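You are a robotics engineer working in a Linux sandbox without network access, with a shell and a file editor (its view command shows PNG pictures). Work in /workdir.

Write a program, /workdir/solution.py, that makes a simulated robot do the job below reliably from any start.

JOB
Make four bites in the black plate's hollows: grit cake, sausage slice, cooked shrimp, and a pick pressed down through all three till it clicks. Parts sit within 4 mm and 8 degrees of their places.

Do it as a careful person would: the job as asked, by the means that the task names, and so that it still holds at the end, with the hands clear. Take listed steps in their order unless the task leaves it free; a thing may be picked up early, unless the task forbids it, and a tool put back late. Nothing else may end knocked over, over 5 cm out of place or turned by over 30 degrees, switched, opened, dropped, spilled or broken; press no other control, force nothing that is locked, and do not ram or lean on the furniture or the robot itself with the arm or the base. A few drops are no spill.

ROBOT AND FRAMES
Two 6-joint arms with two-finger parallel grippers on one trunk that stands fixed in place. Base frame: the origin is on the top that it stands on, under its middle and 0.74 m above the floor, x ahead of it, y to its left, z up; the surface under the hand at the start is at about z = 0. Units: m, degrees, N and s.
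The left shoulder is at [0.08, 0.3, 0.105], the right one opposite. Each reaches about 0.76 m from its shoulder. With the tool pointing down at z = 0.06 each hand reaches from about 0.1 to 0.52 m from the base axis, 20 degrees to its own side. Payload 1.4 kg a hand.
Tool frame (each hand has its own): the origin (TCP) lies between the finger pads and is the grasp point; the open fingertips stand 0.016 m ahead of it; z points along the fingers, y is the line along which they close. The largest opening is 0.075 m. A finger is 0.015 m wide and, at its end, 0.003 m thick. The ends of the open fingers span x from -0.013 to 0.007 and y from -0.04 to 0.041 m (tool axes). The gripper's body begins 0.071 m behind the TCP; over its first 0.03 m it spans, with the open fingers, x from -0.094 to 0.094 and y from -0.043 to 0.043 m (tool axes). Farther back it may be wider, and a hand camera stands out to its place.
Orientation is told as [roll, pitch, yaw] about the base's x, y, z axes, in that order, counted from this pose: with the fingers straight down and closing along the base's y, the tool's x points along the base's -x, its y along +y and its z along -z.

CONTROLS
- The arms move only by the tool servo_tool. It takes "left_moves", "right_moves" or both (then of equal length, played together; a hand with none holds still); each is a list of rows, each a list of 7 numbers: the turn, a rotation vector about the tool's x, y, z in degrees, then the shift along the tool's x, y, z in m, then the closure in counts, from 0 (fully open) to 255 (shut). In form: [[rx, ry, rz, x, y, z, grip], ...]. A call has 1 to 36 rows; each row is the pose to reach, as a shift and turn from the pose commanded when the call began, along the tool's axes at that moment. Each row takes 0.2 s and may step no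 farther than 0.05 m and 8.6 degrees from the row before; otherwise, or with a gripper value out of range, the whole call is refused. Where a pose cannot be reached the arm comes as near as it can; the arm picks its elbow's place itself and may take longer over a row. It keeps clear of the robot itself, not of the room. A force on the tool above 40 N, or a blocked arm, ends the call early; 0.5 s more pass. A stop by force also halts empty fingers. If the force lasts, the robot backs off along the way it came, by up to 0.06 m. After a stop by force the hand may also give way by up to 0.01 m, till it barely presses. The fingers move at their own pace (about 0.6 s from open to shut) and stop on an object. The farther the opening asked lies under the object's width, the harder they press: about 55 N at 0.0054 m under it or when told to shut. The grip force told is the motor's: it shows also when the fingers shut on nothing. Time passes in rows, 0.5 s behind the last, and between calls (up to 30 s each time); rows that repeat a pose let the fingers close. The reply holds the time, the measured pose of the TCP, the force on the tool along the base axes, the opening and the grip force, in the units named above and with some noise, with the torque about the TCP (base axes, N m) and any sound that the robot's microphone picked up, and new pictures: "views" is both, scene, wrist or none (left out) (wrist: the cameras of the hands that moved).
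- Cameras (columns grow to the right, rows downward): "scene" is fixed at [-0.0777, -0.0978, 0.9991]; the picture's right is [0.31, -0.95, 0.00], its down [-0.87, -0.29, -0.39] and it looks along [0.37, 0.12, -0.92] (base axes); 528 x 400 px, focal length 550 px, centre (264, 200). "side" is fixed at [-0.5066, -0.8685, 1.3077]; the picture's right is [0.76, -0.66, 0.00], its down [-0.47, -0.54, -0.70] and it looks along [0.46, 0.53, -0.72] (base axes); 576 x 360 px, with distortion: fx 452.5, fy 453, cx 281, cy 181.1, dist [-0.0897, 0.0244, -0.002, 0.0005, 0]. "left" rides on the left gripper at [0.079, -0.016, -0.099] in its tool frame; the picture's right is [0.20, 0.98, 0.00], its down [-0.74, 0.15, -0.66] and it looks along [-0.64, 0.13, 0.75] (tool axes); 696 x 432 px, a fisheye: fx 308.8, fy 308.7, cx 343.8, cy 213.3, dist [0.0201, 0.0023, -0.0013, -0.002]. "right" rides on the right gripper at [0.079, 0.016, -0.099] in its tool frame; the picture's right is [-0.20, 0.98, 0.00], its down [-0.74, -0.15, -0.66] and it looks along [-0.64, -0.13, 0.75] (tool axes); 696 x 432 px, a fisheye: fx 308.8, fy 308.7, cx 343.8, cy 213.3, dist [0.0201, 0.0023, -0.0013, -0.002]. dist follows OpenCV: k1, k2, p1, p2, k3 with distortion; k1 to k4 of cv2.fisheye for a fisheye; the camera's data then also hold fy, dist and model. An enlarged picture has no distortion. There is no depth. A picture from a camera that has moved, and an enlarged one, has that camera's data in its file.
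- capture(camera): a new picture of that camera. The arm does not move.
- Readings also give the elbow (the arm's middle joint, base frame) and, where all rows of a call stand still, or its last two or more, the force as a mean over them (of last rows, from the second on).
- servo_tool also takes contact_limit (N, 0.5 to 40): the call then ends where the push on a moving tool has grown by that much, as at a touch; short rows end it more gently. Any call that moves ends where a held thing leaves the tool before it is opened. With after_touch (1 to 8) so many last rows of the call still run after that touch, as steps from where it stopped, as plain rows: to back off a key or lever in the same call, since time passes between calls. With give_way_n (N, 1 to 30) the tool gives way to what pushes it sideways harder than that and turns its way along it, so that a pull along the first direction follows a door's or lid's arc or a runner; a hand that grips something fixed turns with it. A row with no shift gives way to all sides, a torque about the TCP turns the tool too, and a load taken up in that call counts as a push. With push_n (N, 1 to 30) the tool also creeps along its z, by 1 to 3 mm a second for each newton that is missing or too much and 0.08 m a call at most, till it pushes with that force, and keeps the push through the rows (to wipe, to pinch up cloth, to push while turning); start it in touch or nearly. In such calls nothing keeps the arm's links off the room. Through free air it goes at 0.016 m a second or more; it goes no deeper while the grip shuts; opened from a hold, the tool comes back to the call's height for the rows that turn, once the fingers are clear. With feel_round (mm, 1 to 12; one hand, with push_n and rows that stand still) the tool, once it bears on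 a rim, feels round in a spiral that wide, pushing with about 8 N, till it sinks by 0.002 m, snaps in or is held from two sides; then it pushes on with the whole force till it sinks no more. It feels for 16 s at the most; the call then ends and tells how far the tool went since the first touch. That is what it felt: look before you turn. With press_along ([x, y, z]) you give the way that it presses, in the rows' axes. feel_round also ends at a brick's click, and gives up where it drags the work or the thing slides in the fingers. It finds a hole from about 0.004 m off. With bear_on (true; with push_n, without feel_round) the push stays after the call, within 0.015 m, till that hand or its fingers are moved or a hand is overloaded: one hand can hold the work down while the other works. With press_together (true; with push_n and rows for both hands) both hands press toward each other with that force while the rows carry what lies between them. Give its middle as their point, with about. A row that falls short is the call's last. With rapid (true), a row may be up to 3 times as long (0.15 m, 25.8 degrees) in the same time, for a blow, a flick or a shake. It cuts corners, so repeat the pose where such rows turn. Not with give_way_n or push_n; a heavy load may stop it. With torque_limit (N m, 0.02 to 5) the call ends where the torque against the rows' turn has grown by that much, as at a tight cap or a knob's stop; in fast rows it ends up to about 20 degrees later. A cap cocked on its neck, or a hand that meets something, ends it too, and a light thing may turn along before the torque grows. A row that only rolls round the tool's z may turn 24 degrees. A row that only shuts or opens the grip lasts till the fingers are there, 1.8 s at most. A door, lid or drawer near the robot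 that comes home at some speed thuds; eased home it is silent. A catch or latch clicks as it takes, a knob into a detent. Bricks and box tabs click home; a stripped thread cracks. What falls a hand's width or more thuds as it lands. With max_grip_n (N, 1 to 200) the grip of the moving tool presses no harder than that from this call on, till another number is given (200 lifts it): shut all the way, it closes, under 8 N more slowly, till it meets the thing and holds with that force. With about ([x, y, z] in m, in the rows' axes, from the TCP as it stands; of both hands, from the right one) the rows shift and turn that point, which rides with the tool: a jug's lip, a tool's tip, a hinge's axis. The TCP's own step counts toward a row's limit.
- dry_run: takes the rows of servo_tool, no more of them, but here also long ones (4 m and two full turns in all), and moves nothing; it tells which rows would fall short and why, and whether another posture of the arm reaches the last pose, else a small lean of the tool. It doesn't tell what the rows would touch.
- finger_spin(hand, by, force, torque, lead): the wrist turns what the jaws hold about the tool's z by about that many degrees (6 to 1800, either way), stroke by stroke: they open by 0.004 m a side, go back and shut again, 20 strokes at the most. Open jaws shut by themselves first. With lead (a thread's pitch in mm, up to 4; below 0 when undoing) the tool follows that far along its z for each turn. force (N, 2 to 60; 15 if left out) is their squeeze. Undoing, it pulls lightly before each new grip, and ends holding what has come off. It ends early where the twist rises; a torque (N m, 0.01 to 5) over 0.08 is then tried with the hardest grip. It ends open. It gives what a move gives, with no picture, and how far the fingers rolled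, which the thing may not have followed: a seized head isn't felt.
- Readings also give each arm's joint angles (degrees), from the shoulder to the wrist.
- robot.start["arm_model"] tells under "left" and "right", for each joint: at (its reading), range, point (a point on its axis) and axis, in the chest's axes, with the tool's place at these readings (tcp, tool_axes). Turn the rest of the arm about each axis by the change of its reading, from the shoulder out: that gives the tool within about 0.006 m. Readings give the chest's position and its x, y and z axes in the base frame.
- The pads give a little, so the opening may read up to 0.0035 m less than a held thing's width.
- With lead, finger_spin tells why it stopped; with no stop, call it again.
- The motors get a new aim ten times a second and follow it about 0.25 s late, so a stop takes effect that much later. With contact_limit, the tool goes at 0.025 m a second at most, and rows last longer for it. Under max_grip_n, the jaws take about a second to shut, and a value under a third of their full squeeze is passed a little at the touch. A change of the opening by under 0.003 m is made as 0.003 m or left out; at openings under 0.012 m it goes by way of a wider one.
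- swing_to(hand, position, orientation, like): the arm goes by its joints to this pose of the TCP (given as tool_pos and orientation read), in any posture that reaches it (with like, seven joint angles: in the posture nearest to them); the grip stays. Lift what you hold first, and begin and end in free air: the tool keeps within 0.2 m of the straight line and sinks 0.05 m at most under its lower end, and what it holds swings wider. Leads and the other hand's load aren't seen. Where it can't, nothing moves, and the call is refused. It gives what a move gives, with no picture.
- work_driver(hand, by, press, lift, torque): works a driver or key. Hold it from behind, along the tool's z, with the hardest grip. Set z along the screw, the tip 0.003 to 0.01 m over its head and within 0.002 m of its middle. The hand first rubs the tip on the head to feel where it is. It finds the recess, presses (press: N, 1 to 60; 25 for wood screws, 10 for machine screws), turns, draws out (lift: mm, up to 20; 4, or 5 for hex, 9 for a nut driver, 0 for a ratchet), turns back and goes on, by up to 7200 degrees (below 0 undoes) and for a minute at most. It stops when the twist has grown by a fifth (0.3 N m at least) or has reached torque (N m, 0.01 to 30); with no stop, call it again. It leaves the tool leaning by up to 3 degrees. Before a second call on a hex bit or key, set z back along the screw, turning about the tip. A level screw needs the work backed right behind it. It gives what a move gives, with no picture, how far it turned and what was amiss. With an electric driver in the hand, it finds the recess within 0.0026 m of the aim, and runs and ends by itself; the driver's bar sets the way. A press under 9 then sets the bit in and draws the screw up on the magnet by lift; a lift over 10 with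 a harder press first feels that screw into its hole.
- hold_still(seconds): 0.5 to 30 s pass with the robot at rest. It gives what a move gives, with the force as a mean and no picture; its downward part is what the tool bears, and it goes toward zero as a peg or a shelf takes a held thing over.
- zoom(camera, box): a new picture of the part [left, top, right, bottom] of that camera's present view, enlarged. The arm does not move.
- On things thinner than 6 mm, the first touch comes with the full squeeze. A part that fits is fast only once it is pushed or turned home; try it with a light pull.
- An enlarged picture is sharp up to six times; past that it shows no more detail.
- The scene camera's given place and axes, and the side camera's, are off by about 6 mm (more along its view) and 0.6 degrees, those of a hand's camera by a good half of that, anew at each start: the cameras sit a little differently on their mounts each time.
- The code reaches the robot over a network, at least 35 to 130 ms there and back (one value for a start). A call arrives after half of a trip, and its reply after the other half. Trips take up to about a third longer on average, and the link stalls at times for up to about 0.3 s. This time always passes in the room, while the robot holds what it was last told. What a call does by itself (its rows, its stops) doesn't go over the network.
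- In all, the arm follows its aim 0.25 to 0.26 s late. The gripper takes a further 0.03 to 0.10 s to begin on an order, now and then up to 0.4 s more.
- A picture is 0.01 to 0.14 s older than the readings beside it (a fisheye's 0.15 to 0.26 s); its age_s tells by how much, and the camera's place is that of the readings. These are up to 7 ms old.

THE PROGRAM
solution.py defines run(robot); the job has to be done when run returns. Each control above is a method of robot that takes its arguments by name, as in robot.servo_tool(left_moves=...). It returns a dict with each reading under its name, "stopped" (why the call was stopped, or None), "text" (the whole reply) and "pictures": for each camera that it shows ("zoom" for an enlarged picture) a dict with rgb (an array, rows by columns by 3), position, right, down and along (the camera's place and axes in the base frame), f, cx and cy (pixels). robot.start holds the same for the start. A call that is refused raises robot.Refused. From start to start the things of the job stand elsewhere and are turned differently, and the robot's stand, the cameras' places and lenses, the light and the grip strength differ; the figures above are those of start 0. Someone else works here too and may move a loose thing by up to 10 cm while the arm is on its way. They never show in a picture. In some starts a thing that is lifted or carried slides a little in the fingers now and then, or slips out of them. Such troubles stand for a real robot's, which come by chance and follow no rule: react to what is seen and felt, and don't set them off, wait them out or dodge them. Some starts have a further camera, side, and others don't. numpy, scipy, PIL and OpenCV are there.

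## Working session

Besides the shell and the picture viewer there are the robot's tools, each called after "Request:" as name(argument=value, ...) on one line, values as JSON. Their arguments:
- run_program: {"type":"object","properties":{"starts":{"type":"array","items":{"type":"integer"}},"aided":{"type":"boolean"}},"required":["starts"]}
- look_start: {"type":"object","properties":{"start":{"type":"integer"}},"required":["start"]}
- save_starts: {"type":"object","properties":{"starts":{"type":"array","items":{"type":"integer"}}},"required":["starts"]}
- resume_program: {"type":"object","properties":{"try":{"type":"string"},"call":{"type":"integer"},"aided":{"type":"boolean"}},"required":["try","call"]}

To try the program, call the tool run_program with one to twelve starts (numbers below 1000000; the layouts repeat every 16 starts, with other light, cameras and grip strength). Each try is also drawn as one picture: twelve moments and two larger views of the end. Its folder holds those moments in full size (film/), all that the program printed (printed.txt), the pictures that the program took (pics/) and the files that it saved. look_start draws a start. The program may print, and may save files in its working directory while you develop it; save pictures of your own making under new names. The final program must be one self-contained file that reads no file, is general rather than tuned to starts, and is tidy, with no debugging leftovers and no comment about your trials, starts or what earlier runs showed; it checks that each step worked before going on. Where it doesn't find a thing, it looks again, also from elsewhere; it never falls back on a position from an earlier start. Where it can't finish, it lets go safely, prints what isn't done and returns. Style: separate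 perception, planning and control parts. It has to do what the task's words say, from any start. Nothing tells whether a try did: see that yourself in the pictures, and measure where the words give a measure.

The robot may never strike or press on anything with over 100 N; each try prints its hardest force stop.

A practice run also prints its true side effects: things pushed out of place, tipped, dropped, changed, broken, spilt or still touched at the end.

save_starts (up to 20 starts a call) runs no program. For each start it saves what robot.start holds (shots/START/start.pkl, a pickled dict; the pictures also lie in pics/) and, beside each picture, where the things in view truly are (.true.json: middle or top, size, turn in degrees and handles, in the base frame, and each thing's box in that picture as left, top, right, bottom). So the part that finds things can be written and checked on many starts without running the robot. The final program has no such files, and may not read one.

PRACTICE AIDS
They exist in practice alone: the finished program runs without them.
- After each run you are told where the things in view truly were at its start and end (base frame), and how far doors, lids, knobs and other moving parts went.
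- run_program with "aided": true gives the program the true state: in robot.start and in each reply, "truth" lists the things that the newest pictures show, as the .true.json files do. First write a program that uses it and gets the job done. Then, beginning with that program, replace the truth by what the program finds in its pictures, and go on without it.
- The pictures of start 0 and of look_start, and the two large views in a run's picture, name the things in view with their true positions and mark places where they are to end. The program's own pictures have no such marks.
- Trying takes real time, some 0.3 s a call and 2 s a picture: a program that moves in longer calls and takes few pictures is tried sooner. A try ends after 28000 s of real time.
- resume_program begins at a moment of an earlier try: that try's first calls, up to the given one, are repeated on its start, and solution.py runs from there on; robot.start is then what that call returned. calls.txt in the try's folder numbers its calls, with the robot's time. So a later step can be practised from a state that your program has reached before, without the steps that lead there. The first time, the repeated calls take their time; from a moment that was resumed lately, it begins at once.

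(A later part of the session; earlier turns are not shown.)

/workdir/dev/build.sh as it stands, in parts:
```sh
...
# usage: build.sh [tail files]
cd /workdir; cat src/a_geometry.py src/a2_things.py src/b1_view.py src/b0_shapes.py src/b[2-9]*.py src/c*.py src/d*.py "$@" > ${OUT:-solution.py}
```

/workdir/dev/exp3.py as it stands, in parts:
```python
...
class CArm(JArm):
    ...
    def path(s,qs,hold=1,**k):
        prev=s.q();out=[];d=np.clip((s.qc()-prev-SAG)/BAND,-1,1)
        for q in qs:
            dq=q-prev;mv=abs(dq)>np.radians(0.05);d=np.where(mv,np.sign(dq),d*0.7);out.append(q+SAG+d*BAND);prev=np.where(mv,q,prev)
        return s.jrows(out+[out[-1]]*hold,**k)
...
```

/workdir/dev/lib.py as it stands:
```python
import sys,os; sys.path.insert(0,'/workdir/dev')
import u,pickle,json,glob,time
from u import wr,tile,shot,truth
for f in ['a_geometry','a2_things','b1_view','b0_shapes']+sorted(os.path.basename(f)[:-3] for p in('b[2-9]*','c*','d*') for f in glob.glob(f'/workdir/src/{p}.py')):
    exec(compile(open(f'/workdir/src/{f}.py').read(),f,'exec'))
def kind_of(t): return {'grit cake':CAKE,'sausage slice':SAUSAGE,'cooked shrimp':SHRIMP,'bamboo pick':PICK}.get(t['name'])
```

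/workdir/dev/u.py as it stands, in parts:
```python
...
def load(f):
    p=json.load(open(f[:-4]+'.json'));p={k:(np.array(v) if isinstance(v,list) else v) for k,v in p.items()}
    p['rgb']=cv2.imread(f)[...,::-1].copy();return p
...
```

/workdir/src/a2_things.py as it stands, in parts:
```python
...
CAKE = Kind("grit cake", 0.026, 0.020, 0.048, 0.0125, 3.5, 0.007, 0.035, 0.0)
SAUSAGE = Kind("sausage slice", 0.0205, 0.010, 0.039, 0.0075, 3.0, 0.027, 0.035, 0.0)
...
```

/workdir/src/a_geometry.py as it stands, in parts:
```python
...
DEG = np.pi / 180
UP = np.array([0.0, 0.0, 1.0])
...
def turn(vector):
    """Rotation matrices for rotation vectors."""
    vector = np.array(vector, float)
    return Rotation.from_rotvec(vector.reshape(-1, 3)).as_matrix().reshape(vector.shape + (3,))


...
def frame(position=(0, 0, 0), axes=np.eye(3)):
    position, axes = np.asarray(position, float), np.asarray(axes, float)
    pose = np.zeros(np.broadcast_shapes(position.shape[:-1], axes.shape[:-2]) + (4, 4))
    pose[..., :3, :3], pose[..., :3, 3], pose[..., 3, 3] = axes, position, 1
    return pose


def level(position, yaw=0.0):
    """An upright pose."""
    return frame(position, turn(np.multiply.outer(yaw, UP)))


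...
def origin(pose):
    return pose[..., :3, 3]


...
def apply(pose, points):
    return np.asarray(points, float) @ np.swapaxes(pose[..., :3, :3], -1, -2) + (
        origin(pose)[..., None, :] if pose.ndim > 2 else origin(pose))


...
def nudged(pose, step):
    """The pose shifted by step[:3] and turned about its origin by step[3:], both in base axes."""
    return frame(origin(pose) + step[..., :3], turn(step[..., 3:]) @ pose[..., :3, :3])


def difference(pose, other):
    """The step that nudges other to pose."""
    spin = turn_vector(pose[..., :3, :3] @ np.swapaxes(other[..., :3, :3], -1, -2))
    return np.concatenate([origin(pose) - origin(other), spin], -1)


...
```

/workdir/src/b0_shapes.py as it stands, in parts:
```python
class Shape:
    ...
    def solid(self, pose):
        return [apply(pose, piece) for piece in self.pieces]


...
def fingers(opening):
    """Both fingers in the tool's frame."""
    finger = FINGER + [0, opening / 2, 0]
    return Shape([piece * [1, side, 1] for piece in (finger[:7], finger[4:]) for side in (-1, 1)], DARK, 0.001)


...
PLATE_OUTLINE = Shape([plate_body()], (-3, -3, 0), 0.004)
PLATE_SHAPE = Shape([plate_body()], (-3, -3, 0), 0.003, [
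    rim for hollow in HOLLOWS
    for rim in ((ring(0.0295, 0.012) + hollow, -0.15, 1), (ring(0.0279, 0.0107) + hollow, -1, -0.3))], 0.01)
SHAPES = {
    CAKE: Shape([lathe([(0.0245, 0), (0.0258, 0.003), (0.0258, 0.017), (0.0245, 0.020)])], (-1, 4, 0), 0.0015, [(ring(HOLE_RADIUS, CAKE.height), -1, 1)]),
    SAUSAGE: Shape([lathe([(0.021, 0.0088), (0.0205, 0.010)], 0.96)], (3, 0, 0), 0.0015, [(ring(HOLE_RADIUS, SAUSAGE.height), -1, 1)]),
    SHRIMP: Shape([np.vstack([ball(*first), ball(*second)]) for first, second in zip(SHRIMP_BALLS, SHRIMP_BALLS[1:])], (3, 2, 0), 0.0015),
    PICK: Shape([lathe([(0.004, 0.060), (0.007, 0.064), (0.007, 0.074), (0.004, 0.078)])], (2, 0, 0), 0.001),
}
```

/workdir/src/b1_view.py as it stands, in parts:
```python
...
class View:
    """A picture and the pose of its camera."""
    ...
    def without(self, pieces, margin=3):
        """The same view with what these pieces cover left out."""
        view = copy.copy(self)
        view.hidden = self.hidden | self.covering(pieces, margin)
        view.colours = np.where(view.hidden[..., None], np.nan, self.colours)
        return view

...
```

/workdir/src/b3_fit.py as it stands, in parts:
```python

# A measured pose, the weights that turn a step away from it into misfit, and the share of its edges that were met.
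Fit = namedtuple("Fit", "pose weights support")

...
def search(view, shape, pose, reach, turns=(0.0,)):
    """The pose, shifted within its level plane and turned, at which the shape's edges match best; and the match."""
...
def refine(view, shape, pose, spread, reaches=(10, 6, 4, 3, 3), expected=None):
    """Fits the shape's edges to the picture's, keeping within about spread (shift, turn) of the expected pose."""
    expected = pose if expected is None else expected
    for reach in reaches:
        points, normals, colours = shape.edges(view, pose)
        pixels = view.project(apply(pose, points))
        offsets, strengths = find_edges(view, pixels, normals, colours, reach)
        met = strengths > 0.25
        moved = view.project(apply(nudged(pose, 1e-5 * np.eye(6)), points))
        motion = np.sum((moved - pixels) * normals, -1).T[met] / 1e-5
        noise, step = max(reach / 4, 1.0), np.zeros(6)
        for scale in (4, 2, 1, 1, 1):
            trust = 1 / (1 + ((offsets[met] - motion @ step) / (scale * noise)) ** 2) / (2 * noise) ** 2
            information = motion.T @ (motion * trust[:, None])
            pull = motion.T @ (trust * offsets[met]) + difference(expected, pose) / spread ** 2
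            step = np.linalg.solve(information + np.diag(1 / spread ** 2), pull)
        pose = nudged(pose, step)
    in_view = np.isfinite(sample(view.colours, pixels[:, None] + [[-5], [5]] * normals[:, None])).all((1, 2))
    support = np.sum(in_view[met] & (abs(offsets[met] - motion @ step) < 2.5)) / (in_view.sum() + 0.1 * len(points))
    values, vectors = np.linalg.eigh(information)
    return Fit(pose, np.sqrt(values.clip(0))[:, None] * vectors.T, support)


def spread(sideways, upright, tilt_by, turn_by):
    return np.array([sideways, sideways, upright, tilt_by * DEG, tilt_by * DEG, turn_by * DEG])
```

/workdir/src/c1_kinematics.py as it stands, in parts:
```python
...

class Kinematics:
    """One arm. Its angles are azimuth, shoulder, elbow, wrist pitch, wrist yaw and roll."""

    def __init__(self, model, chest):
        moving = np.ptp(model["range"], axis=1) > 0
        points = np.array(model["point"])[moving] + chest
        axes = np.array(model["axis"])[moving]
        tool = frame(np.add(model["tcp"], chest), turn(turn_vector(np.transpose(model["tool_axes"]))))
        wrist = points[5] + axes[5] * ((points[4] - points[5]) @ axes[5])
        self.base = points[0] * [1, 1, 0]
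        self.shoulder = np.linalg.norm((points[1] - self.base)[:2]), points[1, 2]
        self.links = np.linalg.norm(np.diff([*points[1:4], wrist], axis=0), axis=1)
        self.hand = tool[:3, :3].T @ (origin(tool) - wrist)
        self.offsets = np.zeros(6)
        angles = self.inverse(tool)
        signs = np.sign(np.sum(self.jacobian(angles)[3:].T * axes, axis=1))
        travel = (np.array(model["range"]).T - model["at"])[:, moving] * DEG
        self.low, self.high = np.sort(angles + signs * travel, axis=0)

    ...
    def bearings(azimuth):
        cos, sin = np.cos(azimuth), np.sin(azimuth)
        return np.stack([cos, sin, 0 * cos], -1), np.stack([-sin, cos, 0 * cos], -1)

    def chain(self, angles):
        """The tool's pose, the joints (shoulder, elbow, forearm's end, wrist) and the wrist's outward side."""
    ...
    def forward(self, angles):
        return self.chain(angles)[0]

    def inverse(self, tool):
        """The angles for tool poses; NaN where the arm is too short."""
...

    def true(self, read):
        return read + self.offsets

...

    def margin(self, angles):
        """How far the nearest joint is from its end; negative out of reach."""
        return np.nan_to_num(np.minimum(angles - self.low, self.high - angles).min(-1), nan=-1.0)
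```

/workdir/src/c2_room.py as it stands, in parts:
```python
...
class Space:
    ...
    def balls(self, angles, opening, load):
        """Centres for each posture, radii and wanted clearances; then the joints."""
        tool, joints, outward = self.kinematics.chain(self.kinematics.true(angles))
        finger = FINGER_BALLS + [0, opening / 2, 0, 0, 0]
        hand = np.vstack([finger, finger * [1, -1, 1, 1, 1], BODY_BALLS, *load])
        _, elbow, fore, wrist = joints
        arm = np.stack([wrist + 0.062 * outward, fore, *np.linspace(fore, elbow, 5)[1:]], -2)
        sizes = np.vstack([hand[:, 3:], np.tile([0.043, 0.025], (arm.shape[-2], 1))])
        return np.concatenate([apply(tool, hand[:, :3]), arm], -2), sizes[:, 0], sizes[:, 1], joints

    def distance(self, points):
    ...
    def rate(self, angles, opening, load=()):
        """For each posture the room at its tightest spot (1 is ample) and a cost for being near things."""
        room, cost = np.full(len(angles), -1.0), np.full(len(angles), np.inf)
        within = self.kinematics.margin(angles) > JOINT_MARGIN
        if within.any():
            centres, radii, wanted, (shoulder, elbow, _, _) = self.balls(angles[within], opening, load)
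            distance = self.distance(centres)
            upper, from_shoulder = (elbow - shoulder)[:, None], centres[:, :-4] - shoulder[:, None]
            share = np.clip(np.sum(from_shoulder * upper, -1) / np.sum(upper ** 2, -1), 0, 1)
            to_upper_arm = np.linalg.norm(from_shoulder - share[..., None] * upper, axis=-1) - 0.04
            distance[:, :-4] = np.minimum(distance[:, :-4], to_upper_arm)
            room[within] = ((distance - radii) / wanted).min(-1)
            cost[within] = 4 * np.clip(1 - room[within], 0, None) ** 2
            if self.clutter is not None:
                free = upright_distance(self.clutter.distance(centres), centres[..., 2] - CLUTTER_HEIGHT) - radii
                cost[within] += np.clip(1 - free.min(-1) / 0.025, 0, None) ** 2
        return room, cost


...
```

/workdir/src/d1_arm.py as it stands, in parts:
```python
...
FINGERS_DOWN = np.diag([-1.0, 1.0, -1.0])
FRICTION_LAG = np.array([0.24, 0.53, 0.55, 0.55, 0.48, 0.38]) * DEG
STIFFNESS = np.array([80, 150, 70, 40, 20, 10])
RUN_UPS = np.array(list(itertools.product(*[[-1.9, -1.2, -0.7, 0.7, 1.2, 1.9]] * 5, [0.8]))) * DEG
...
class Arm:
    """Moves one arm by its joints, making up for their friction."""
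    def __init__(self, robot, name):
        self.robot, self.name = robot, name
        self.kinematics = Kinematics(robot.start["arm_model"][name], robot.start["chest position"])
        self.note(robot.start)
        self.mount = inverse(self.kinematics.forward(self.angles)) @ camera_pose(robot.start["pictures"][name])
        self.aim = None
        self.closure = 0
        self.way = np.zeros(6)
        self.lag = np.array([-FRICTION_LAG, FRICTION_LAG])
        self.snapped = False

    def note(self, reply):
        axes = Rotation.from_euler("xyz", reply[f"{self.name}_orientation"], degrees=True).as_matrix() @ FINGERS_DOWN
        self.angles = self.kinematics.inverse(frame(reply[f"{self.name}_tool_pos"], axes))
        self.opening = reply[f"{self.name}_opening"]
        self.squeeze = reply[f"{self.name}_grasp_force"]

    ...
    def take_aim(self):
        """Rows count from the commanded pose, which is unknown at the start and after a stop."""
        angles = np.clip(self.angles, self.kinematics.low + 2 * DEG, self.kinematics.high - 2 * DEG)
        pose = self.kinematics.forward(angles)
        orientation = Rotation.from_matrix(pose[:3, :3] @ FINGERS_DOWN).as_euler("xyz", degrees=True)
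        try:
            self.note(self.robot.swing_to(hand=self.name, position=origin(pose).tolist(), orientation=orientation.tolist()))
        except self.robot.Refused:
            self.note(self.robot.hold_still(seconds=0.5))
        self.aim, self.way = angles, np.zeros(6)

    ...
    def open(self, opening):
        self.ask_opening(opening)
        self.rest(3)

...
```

```bash
cd /workdir; python - <<'E'
s=open('src/c1_kinematics.py').read()
s=s.replace('''class Kinematics:
    """One arm. Its angles are azimuth, shoulder, elbow, wrist pitch, wrist yaw and roll."""
''','''HAND_WEIGHT = np.array([-0.03, 0, -0.1])  # where it acts, in tool axes
SAG = np.array([0, 1.6, -0.7, 6.5, 9.8, 0]) * DEG  # of each joint, for a metre of that weight's lever


class Kinematics:
    """One arm. Its angles are azimuth, shoulder, elbow, wrist pitch, wrist yaw and roll.

    forward and inverse go by the maker's model, as the readings do; tool and solve add the arm's own errors.
    """
''')
s=s.replace("        self.offsets = np.zeros(6)\n","        self.offsets, self.stand = np.zeros(6), np.eye(4)\n")
a=s.index("    def true(self");b=s.index("    def margin")
s=s[:a]+'''    def set_errors(self, offsets, foot_step):
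        self.offsets, self.stand = offsets, nudged(frame(self.base), foot_step) @ frame(-self.base)

    def sag(self, angles):
        tool, joints, outward = self.chain(angles)
        weight, across = origin(tool @ frame(HAND_WEIGHT)), self.bearings(angles[..., 0])[1]
        levers = [np.sum(np.cross(joint - weight, UP) * axis, -1) for joint, axis in zip(joints, [across] * 3 + [outward])]
        return SAG * np.stack([0 * levers[0], *levers, 0 * levers[0]], -1)

    def true(self, read):
        return read + self.offsets + self.sag(read)

    def tool(self, read):
        """Where the tool truly is at these readings."""
        return self.stand @ self.forward(self.true(read))

    def solve(self, tool):
        """The readings at which the tool is truly at this pose."""
        read = self.inverse(inverse(self.stand) @ tool) - self.offsets
        return read - self.sag(read)

'''+s[b:]
open('src/c1_kinematics.py','w').write(s)

s=open('src/c2_room.py').read()
s=s.replace('''        return np.concatenate([apply(tool, hand[:, :3]), arm], -2), sizes[:, 0], sizes[:, 1], joints
''','''        centres = apply(self.kinematics.stand, np.concatenate([apply(tool, hand[:, :3]), arm], -2))
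        return centres, sizes[:, 0], sizes[:, 1], apply(self.kinematics.stand, joints[:2])
''').replace("centres, radii, wanted, (shoulder, elbow, _, _) =","centres, radii, wanted, (shoulder, elbow) =").replace("then the joints.","then shoulder and elbow.")
open('src/c2_room.py','w').write(s)

s=open('src/d1_arm.py').read()
s=s.replace("FRICTION_LAG = np.array([0.24, 0.53, 0.55, 0.55, 0.48, 0.38]) * DEG\n","BACKLASH = np.array([0.16, 0.04, 0.01, 0.03, 0.07, 0.04]) * DEG\nFRICTION_LAG = np.array([0.24, 0.53, 0.55, 0.55, 0.48, 0.38]) * DEG + BACKLASH\n")
s=s.replace("        self.note(robot.start)\n","        self.way = np.zeros(6)\n        self.note(robot.start)\n").replace("        self.closure = 0\n        self.way = np.zeros(6)\n","        self.closure = 0\n")
s=s.replace('''frame(reply[f"{self.name}_tool_pos"], axes))\n''','''frame(reply[f"{self.name}_tool_pos"], axes)) - BACKLASH * self.way\n''').replace("self.aim, self.way = angles, np.zeros(6)","self.aim = angles")
open('src/d1_arm.py','w').write(s)

s=open('src/b0_shapes.py').read()
s=s.replace("[(0.0245, 0), (0.0258, 0.003), (0.0258, 0.017), (0.0245, 0.020)]","[(0.025, 0), (0.0262, 0.003), (0.0262, 0.017), (0.025, 0.020)]").replace("[(0.021, 0.0088), (0.0205, 0.010)], 0.96","[(0.021, 0.0088), (0.0205, 0.010)]")
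open('src/b0_shapes.py','w').write(s)
E
cat > src/b4_calibrate.py <<'E'


# What is usual for an arm's errors and how far they stray: joint offsets, its foot's shift and tilt, its camera's turn.
USUAL_ERRORS = np.r_[np.array([0, 0.1, 0.4, 0, 0, 0]) * DEG, 0, 0, -0.001, 0, -DEG, 0, np.zeros(3)]
ERROR_SPREAD = np.r_[np.array([0.4, 0.35, 0.35, 2.5, 1.5, 3]) * DEG, 0.012, 0.003, 0.002, 0.15 * DEG, 0.35 * DEG, 1e-4,
                     np.full(3, 0.3 * DEG)]

Snapshot = namedtuple("Snapshot", "picture angles opening")


def hand_view(snapshot, kinematics, mount):
    """A hand camera's picture from where it truly was taken, less the fingers."""
    tool = kinematics.tool(snapshot.angles)
    return View(snapshot.picture, tool @ mount, on_hand=True).without(fingers(snapshot.opening).solid(tool), 4)


def find_mount(snapshots, mount):
    """The camera's pose in the tool's frame, from the open fingers as they stand out in all the pictures."""
    brightest = np.percentile([snapshot.picture["rgb"] for snapshot in snapshots], 85, axis=0)
    view, shape = View({**snapshots[0].picture, "rgb": brightest}, mount, on_hand=True), fingers(snapshots[0].opening)
    fit = refine(view, shape, search(view, shape, np.eye(4), 0.012)[0], spread(0.004, 0.004, 0.3, 0.3),
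                 (20, 12, 8, 6, 4, 3, 3), np.eye(4))
    return inverse(fit.pose) @ mount, fit.support


def calibrate(snapshots, kinematics, mount, plate, leeway):
    """Sets the arm's errors so that all its views agree on the plate, which lies within leeway of the given pose.

    Returns the camera's mount, the plate's pose and each view's misfit.
    """
    angles = np.array([snapshot.angles for snapshot in snapshots])
    usual, spreads = np.r_[USUAL_ERRORS, 0, 0, 0], np.r_[ERROR_SPREAD, leeway, leeway, leeway / 0.2]

    def model(errors):
        kinematics.set_errors(errors[:6], errors[6:12])
        return nudged(np.eye(4), np.r_[0, 0, 0, errors[12:15]]) @ mount, nudged(plate, np.r_[errors[15:17], 0, 0, 0, errors[17]])

    def misfits(errors):
        camera, pose = model(errors)
        return np.einsum("nij,nj->ni", weights, difference(kinematics.tool(angles) @ camera @ sightings, pose))

    errors = usual
    for slack in (6, 2, 1):
        camera, pose = model(errors)
        views = [hand_view(snapshot, kinematics, camera) for snapshot in snapshots]
        if slack > 2:
            fits = [refine(view, PLATE_OUTLINE, search(view, PLATE_OUTLINE, pose, 0.05, np.arange(-6, 7, 3) * DEG)[0],
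                           spread(0.02, 0.02, 3, 3), (40, 30, 20, 12, 8), pose) for view in views]
        else:
            fits = [refine(view, PLATE_SHAPE, pose, spread(0.004, 0.004, 1, 1), (8 * slack, 8, 5, 3, 3)) for view in views]
        sightings = np.array([inverse(view.pose) @ fit.pose for view, fit in zip(views, fits)])
        scatter = np.diag((slack * spread(0.0004, 0.0004, 0.12, 0.1)) ** 2)
        weights = np.array([np.linalg.cholesky(np.linalg.inv(fit.covariance + scatter)).T for fit in fits])
        errors = least_squares(lambda errors: np.r_[misfits(errors).ravel(), (errors - usual) / spreads], errors,
                               x_scale=spreads, loss="soft_l1", f_scale=2).x
    misfit = np.linalg.norm(misfits(errors), axis=1)
    return *model(errors), np.where([fit.support > 0.5 for fit in fits], misfit, np.inf)
E
python - <<'E'
s=open('/workdir/src/b3_fit.py').read()
s=s.replace('''# A measured pose, the weights that turn a step away from it into misfit, and the share of its edges that were met.
Fit = namedtuple("Fit", "pose weights support")''','''# A measured pose, how uncertain it is, and the share of the thing's edges that were met.
Fit = namedtuple("Fit", "pose covariance support")''')
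s=s.replace('''    values, vectors = np.linalg.eigh(information)
    return Fit(pose, np.sqrt(values.clip(0))[:, None] * vectors.T, support)''','''    return Fit(pose, np.linalg.inv(information + np.diag(1 / spread ** 2)), support)''')
open('/workdir/src/b3_fit.py','w').write(s)
E
cat > tmp/cal5.py <<'E'
import sys; sys.path.insert(0,"/workdir/dev")
from lib import *
cv2.setNumThreads(1)
U=np.array([1e3,1e3,1e3,1/DEG,1/DEG,1/DEG]);N=int(sys.argv[1]);key=sys.argv[2];E=[];keep={}
for f in sorted(glob.glob('runs/01[78]*/log.pkl')):
  L=pickle.load(open(f,'rb'));T=L[-1]['T']
  class R: start=L[0]['start']
  pl=[t for t in T if 'plate' in t['name']][0];plate=level([*pl['centre'][:2],0],pl['yaw']*DEG)
  for h in('left','right'):
    a=Arm(R,h);K=a.kinematics;Z=[l for l in L[2:-1] if l['h']==h];sn=lambda l,key='zoom':Snapshot(l[key],l['angles']-BACKLASH*l['way'],0.075)
    S=[sn(l,key) for l in Z if l['tag']=='plate'][:N];t0=time.time();M,sup=find_mount(S,a.mount)
    M,P,mis=calibrate(S,K,M,plate,0.0005);e=[]
    keep[f,h]=(K.offsets,K.stand,M)
    for l in Z:
        k=kind_of({'name':l['tag']})
        if k not in(CAKE,SAUSAGE):continue
        true=level([*l['p'][:2],0]);v=hand_view(sn(l),K,M);p,m=search(v,SHAPES[k],true,0.02);ft=refine(v,SHAPES[k],p,spread(.01,.01,.1,.1));f2=refine(v,SHAPES[k],p,spread(.01,.0001,.1,.1))
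        if ft.support>0.5: e.append([k is CAKE,*(difference(ft.pose,true)*U)[:3],*(difference(f2.pose,true)*U)[:2]])
    E+=e;e=np.array(e);print(f[9:16],h[0],'%.2f %.1fs'%(sup,time.time()-t0),mis.round(1),e.mean(0)[1:].round(1),e.std(0)[1:].round(1))
E=np.array(E)
for k in(1,0): e=E[E[:,0]==k,1:];print(e.mean(0).round(2),e.std(0).round(2),abs(e).max(0).round(2))
if N==12: pickle.dump(keep,open('tmp/calibs.pkl','wb'))
E
export OMP_NUM_THREADS=1; python tmp/cal5.py 6 zoom > tmp/o1.txt & python tmp/cal5.py 6 fish > tmp/o2.txt; wait; cat tmp/o1.txt tmp/o2.txt; python tmp/cal5.py 12 zoom | tail -2
```

```text
start0/ l 0.84 2.0s [1.1 0.8 0.7 0.8 0.7 0.6] [-0.5 -0.5  0.1 -0.5 -0.4] [0.5 0.4 0.5 0.5 0.5]
start0/ r 0.84 1.5s [1.6 1.5 1.5 1.  2.  1.2] [-0.4  0.3 -0.7 -0.5 -0.2] [0.2 0.4 0.2 0.2 0.3]
start1/ l 0.83 1.9s [1.7 1.8 1.1 0.5 1.6 1.1] [-0.8  0.4 -0.1 -0.9  0.5] [0.9 0.7 0.4 0.9 0.7]
start1/ r 0.83 1.5s [1.6 1.  0.9 0.7 0.7 0.6] [-0.9 -0.   0.1 -0.8 -0. ] [0.4 0.7 0.3 0.4 0.6]
start7/ l 0.85 1.8s [1.4 0.9 1.2 1.7 1.1 0.8] [-0.4 -0.2 -0.4 -0.5 -0.1] [0.6 0.5 0.7 0.6 0.5]
start7/ r 0.84 1.5s [1.1 1.4 0.5 0.7 1.  0.8] [-0.6 -0.2 -0.2 -0.6 -0.3] [0.4 0.5 0.4 0.3 0.4]
start12 l 0.84 1.8s [1.4 1.2 1.6 3.9 0.4 0.9] [-1.9  1.9 -0.3 -2.1  2. ] [1.5 0.9 0.6 1.5 0.9]
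start12 r 0.85 1.3s [0.9 1.5 0.8 1.6 0.8 0.6] [-0.5  0.4 -0.7 -0.5 -0. ] [0.6 0.5 0.3 0.5 0.2]
start15 l 0.84 1.7s [0.9 1.4 1.1 1.3 1.1 1. ] [-0.3  0.9  0.  -0.4  0.9] [0.6 0.8 0.4 0.6 0.9]
start0/ l 0.84 1.9s [1.2 1.  0.7 0.9 1.  1.1] [-0.6 -0.3 -0.4 -0.7 -0.1] [0.4 0.6 0.4 0.4 0.7]
start0/ r 0.83 1.4s [1.1 1.6 1.4 1.  1.6 1.1] [-0.8  0.4 -0.9 -0.8 -0.2] [0.2 0.4 0.2 0.2 0.2]
start1/ l 0.83 2.0s [1.5 1.3 1.1 1.  1.1 1. ] [-0.7  0.6 -0.3 -0.9  0.7] [0.8 0.8 0.4 0.8 0.9]
start1/ r 0.82 1.4s [1.9 0.9 0.7 1.1 0.6 0.6] [-1.   0.1  0.3 -0.9  0.2] [0.5 0.6 0.3 0.6 0.7]
start7/ l 0.84 1.8s [0.8 1.1 1.2 1.2 1.4 1. ] [-0.5 -0.1 -0.8 -0.6  0.2] [0.6 0.6 0.9 0.7 0.5]
start7/ r 0.83 1.5s [1.4 1.8 0.5 1.4 1.2 1.3] [-0.8 -0.1 -0.6 -0.9 -0.3] [0.5 0.6 0.3 0.3 0.5]
start12 l 0.83 1.7s [1.1 1.7 2.1 3.6 1.3 1.3] [-2.4  2.3 -0.4 -2.6  2.4] [2.  1.1 0.5 2.  1.2]
start12 r 0.84 1.3s [1.1 0.9 1.  1.6 1.7 0.5] [-0.8  0.4 -1.3 -0.6 -0.3] [0.7 0.6 0.2 0.5 0.2]
start15 l 0.84 1.6s [0.8 1.4 0.9 1.1 0.8 1. ] [-0.4  1.4 -0.3 -0.6  1.3] [0.6 1.1 0.4 0.7 1.1]
start12 r 0.85 2.2s [1.  1.7 0.8 1.7 0.9 0.6 0.4 0.9 1.  0.8 1.6 1.1] [-0.8  0.5 -0.6 -0.8  0.1] [0.6 0.6 0.3 0.6 0.3]
start15 l 0.84 2.6s [1.3 1.7 1.8 1.4 1.7 0.9 1.4 2.5 1.3 2.9 1.3 3.7] [0.4 0.8 0.  0.4 0.8] [0.5 0.7 0.4 0.5 0.7]/workdir/tmp/cal5.py:19: RuntimeWarning: Mean of empty slice.
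  E+=e;e=np.array(e);print(f[9:16],h[0],'%.2f %.1fs'%(sup,time.time()-t0),mis.round(1),e.mean(0)[1:].round(1),e.std(0)[1:].round(1))
numpy/_core/_methods.py:144: RuntimeWarning: invalid value encountered in scalar divide
  ret = ret.dtype.type(ret / rcount)
Traceback (most recent call last):
  File "/workdir/tmp/cal5.py", line 19, in <module>
    E+=e;e=np.array(e);print(f[9:16],h[0],'%.2f %.1fs'%(sup,time.time()-t0),mis.round(1),e.mean(0)[1:].round(1),e.std(0)[1:].round(1))
                                                                                         ~~~~~~~~~^^^^
IndexError: invalid index to scalar variable.
/workdir/tmp/cal5.py:19: RuntimeWarning: Mean of empty slice.
  E+=e;e=np.array(e);print(f[9:16],h[0],'%.2f %.1fs'%(sup,time.time()-t0),mis.round(1),e.mean(0)[1:].round(1),e.std(0)[1:].round(1))
numpy/_core/_methods.py:144: RuntimeWarning: invalid value encountered in scalar divide
  ret = ret.dtype.type(ret / rcount)
Traceback (most recent call last):
  File "/workdir/tmp/cal5.py", line 19, in <module>
    E+=e;e=np.array(e);print(f[9:16],h[0],'%.2f %.1fs'%(sup,time.time()-t0),mis.round(1),e.mean(0)[1:].round(1),e.std(0)[1:].round(1))
                                                                                         ~~~~~~~~~^^^^
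IndexError: invalid index to scalar variable.
/workdir/tmp/cal5.py:19: RuntimeWarning: Mean of empty slice.
  E+=e;e=np.array(e);print(f[9:16],h[0],'%.2f %.1fs'%(sup,time.time()-t0),mis.round(1),e.mean(0)[1:].round(1),e.std(0)[1:].round(1))
numpy/_core/_methods.py:144: RuntimeWarning: invalid value encountered in scalar divide
  ret = ret.dtype.type(ret / rcount)
Traceback (most recent call last):
  File "/workdir/tmp/cal5.py", line 19, in <module>
    E+=e;e=np.array(e);print(f[9:16],h[0],'%.2f %.1fs'%(sup,time.time()-t0),mis.round(1),e.mean(0)[1:].round(1),e.std(0)[1:].round(1))
                                                                                         ~~~~~~~~~^^^^
IndexError: invalid index to scalar variable.
```

```bash
cd /workdir && ls -la . src dev tmp | head -120 && wc -l src/* && cat dev/build.sh
```

```text
.:
total 80
drwxr-xr-x  9 agent agent  4096 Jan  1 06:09 .
drwxr-xr-x 22 root  root   4096 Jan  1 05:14 ..
drwxr-xr-x  2 agent agent  4096 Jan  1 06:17 dev
drwxr-xr-x  2 agent agent  4096 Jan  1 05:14 pics
drwxr-xr-x 23 agent agent  4096 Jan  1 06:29 runs
drwxr-xr-x 50 agent agent  4096 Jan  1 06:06 shots
-rw-r--r--  1 agent agent 44887 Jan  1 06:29 solution.py
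drwxr-xr-x  2 agent agent  4096 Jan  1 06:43 src
drwxr-xr-x  3 agent agent  4096 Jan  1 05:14 start0
drwxr-xr-x  2 agent agent  4096 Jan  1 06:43 tmp

dev:
total 40
drwxr-xr-x 2 agent agent 4096 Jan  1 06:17 .
drwxr-xr-x 9 agent agent 4096 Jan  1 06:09 ..
-rwxr-xr-x 1 agent agent  189 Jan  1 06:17 build.sh
-rw-r--r-- 1 agent agent  834 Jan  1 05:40 exp2.py
-rw-r--r-- 1 agent agent 2959 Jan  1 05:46 exp3.py
-rw-r--r-- 1 agent agent 2655 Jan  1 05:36 exp_head.py
-rw-r--r-- 1 agent agent 3127 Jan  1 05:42 kin.py
-rw-r--r-- 1 agent agent  465 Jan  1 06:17 lib.py
-rw-r--r-- 1 agent agent  896 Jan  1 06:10 log.py
-rw-r--r-- 1 agent agent 2231 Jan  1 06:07 u.py

src:
total 68
drwxr-xr-x 2 agent agent 4096 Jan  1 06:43 .
drwxr-xr-x 9 agent agent 4096 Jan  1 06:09 ..
-rw-r--r-- 1 agent agent 1375 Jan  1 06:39 a2_things.py
-rw-r--r-- 1 agent agent 3172 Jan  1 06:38 a_geometry.py
-rw-r--r-- 1 agent agent 4928 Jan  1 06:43 b0_shapes.py
-rw-r--r-- 1 agent agent 6241 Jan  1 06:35 b1_view.py
-rw-r--r-- 1 agent agent 3392 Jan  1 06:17 b2_find.py
-rw-r--r-- 1 agent agent 3936 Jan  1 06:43 b3_fit.py
-rw-r--r-- 1 agent agent 3272 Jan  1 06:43 b4_calibrate.py
-rw-r--r-- 1 agent agent 5023 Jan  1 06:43 c1_kinematics.py
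-rw-r--r-- 1 agent agent 6896 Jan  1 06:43 c2_room.py
-rw-r--r-- 1 agent agent 7630 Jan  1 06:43 d1_arm.py

tmp:
total 442524
drwxr-xr-x 2 agent agent      4096 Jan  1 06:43 .
drwxr-xr-x 9 agent agent      4096 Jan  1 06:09 ..
-rw-r--r-- 1 agent agent   2819531 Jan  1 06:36 a.png
-rw-r--r-- 1 agent agent   3840150 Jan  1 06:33 b.png
-rw-r--r-- 1 agent agent      1963 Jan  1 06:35 cal1.py
-rw-r--r-- 1 agent agent      3420 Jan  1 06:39 cal2.py
-rw-r--r-- 1 agent agent    213551 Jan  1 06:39 cal2_017_start0.pkl
-rw-r--r-- 1 agent agent    228849 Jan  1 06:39 cal2_017_start1.pkl
-rw-r--r-- 1 agent agent    223750 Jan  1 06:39 cal2_017_start7.pkl
-rw-r--r-- 1 agent agent    187753 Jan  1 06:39 cal2_018_start12.pkl
-rw-r--r-- 1 agent agent    172088 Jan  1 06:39 cal2_018_start15.pkl
-rw-r--r-- 1 agent agent    188131 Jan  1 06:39 cal2_018_start2.pkl
-rw-r--r-- 1 agent agent    203282 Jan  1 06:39 cal2_018_start4.pkl
-rw-r--r-- 1 agent agent      2065 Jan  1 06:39 cal3.py
-rw-r--r-- 1 agent agent      3197 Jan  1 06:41 cal4.py
-rw-r--r-- 1 agent agent      1456 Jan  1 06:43 cal5.py
-rw-r--r-- 1 agent agent     37102 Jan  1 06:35 cal_017_start0.pkl
-rw-r--r-- 1 agent agent   2450185 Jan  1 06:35 cal_017_start0.png
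-rw-r--r-- 1 agent agent     37102 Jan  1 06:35 cal_017_start1.pkl
-rw-r--r-- 1 agent agent   2301918 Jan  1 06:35 cal_017_start1.png
-rw-r--r-- 1 agent agent     37102 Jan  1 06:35 cal_017_start7.pkl
-rw-r--r-- 1 agent agent   2359377 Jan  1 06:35 cal_017_start7.png
-rw-r--r-- 1 agent agent     37102 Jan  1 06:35 cal_018_start12.pkl
-rw-r--r-- 1 agent agent   2426337 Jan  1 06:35 cal_018_start12.png
-rw-r--r-- 1 agent agent     37102 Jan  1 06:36 cal_018_start15.pkl
-rw-r--r-- 1 agent agent   2360250 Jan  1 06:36 cal_018_start15.png
-rw-r--r-- 1 agent agent     32596 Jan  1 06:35 cal_018_start2.pkl
-rw-r--r-- 1 agent agent   1931076 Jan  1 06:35 cal_018_start2.png
-rw-r--r-- 1 agent agent     37102 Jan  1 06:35 cal_018_start4.pkl
-rw-r--r-- 1 agent agent   2180518 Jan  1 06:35 cal_018_start4.png
-rw-r--r-- 1 agent agent 387543136 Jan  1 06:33 fing.pkl
-rw-r--r-- 1 agent agent      1209 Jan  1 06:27 fing.py
-rw-r--r-- 1 agent agent      2595 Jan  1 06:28 fing2.py
-rw-r--r-- 1 agent agent      1507 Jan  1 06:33 fing3.py
-rw-r--r-- 1 agent agent      2232 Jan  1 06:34 fing4.py
-rw-r--r-- 1 agent agent  29021023 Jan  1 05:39 fit1.pkl
-rw-r--r-- 1 agent agent      4004 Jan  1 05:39 fit1.py
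-rw-r--r-- 1 agent agent      1770 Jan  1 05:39 fit2.py
-rw-r--r-- 1 agent agent       545 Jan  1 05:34 grid.py
-rw-r--r-- 1 agent agent   3122700 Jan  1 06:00 m0.png
-rw-r--r-- 1 agent agent   2772176 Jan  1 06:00 m1.png
-rw-r--r-- 1 agent agent   3152948 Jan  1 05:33 m2.png
-rw-r--r-- 1 agent agent   3031725 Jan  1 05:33 m3.png
-rw-r--r-- 1 agent agent      1003 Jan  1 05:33 mont.py
-rw-r--r-- 1 agent agent       855 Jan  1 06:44 o1.txt
-rw-r--r-- 1 agent agent       855 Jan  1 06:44 o2.txt
-rw-r--r-- 1 agent agent      3483 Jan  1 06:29 run.py
-rw-r--r-- 1 agent agent      1133 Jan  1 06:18 t.py
-rw-r--r-- 1 agent agent       805 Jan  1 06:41 t2.py
   39 src/a2_things.py
  100 src/a_geometry.py
   90 src/b0_shapes.py
  124 src/b1_view.py
   73 src/b2_find.py
   64 src/b3_fit.py
   57 src/b4_calibrate.py
   97 src/c1_kinematics.py
  131 src/c2_room.py
  149 src/d1_arm.py
  924 total
#!/bin/bash
# usage: build.sh [tail files]
cd /workdir; cat src/a_geometry.py src/a2_things.py src/b1_view.py src/b0_shapes.py src/b[2-9]*.py src/c*.py src/d*.py "$@" > ${OUT:-solution.py}
```

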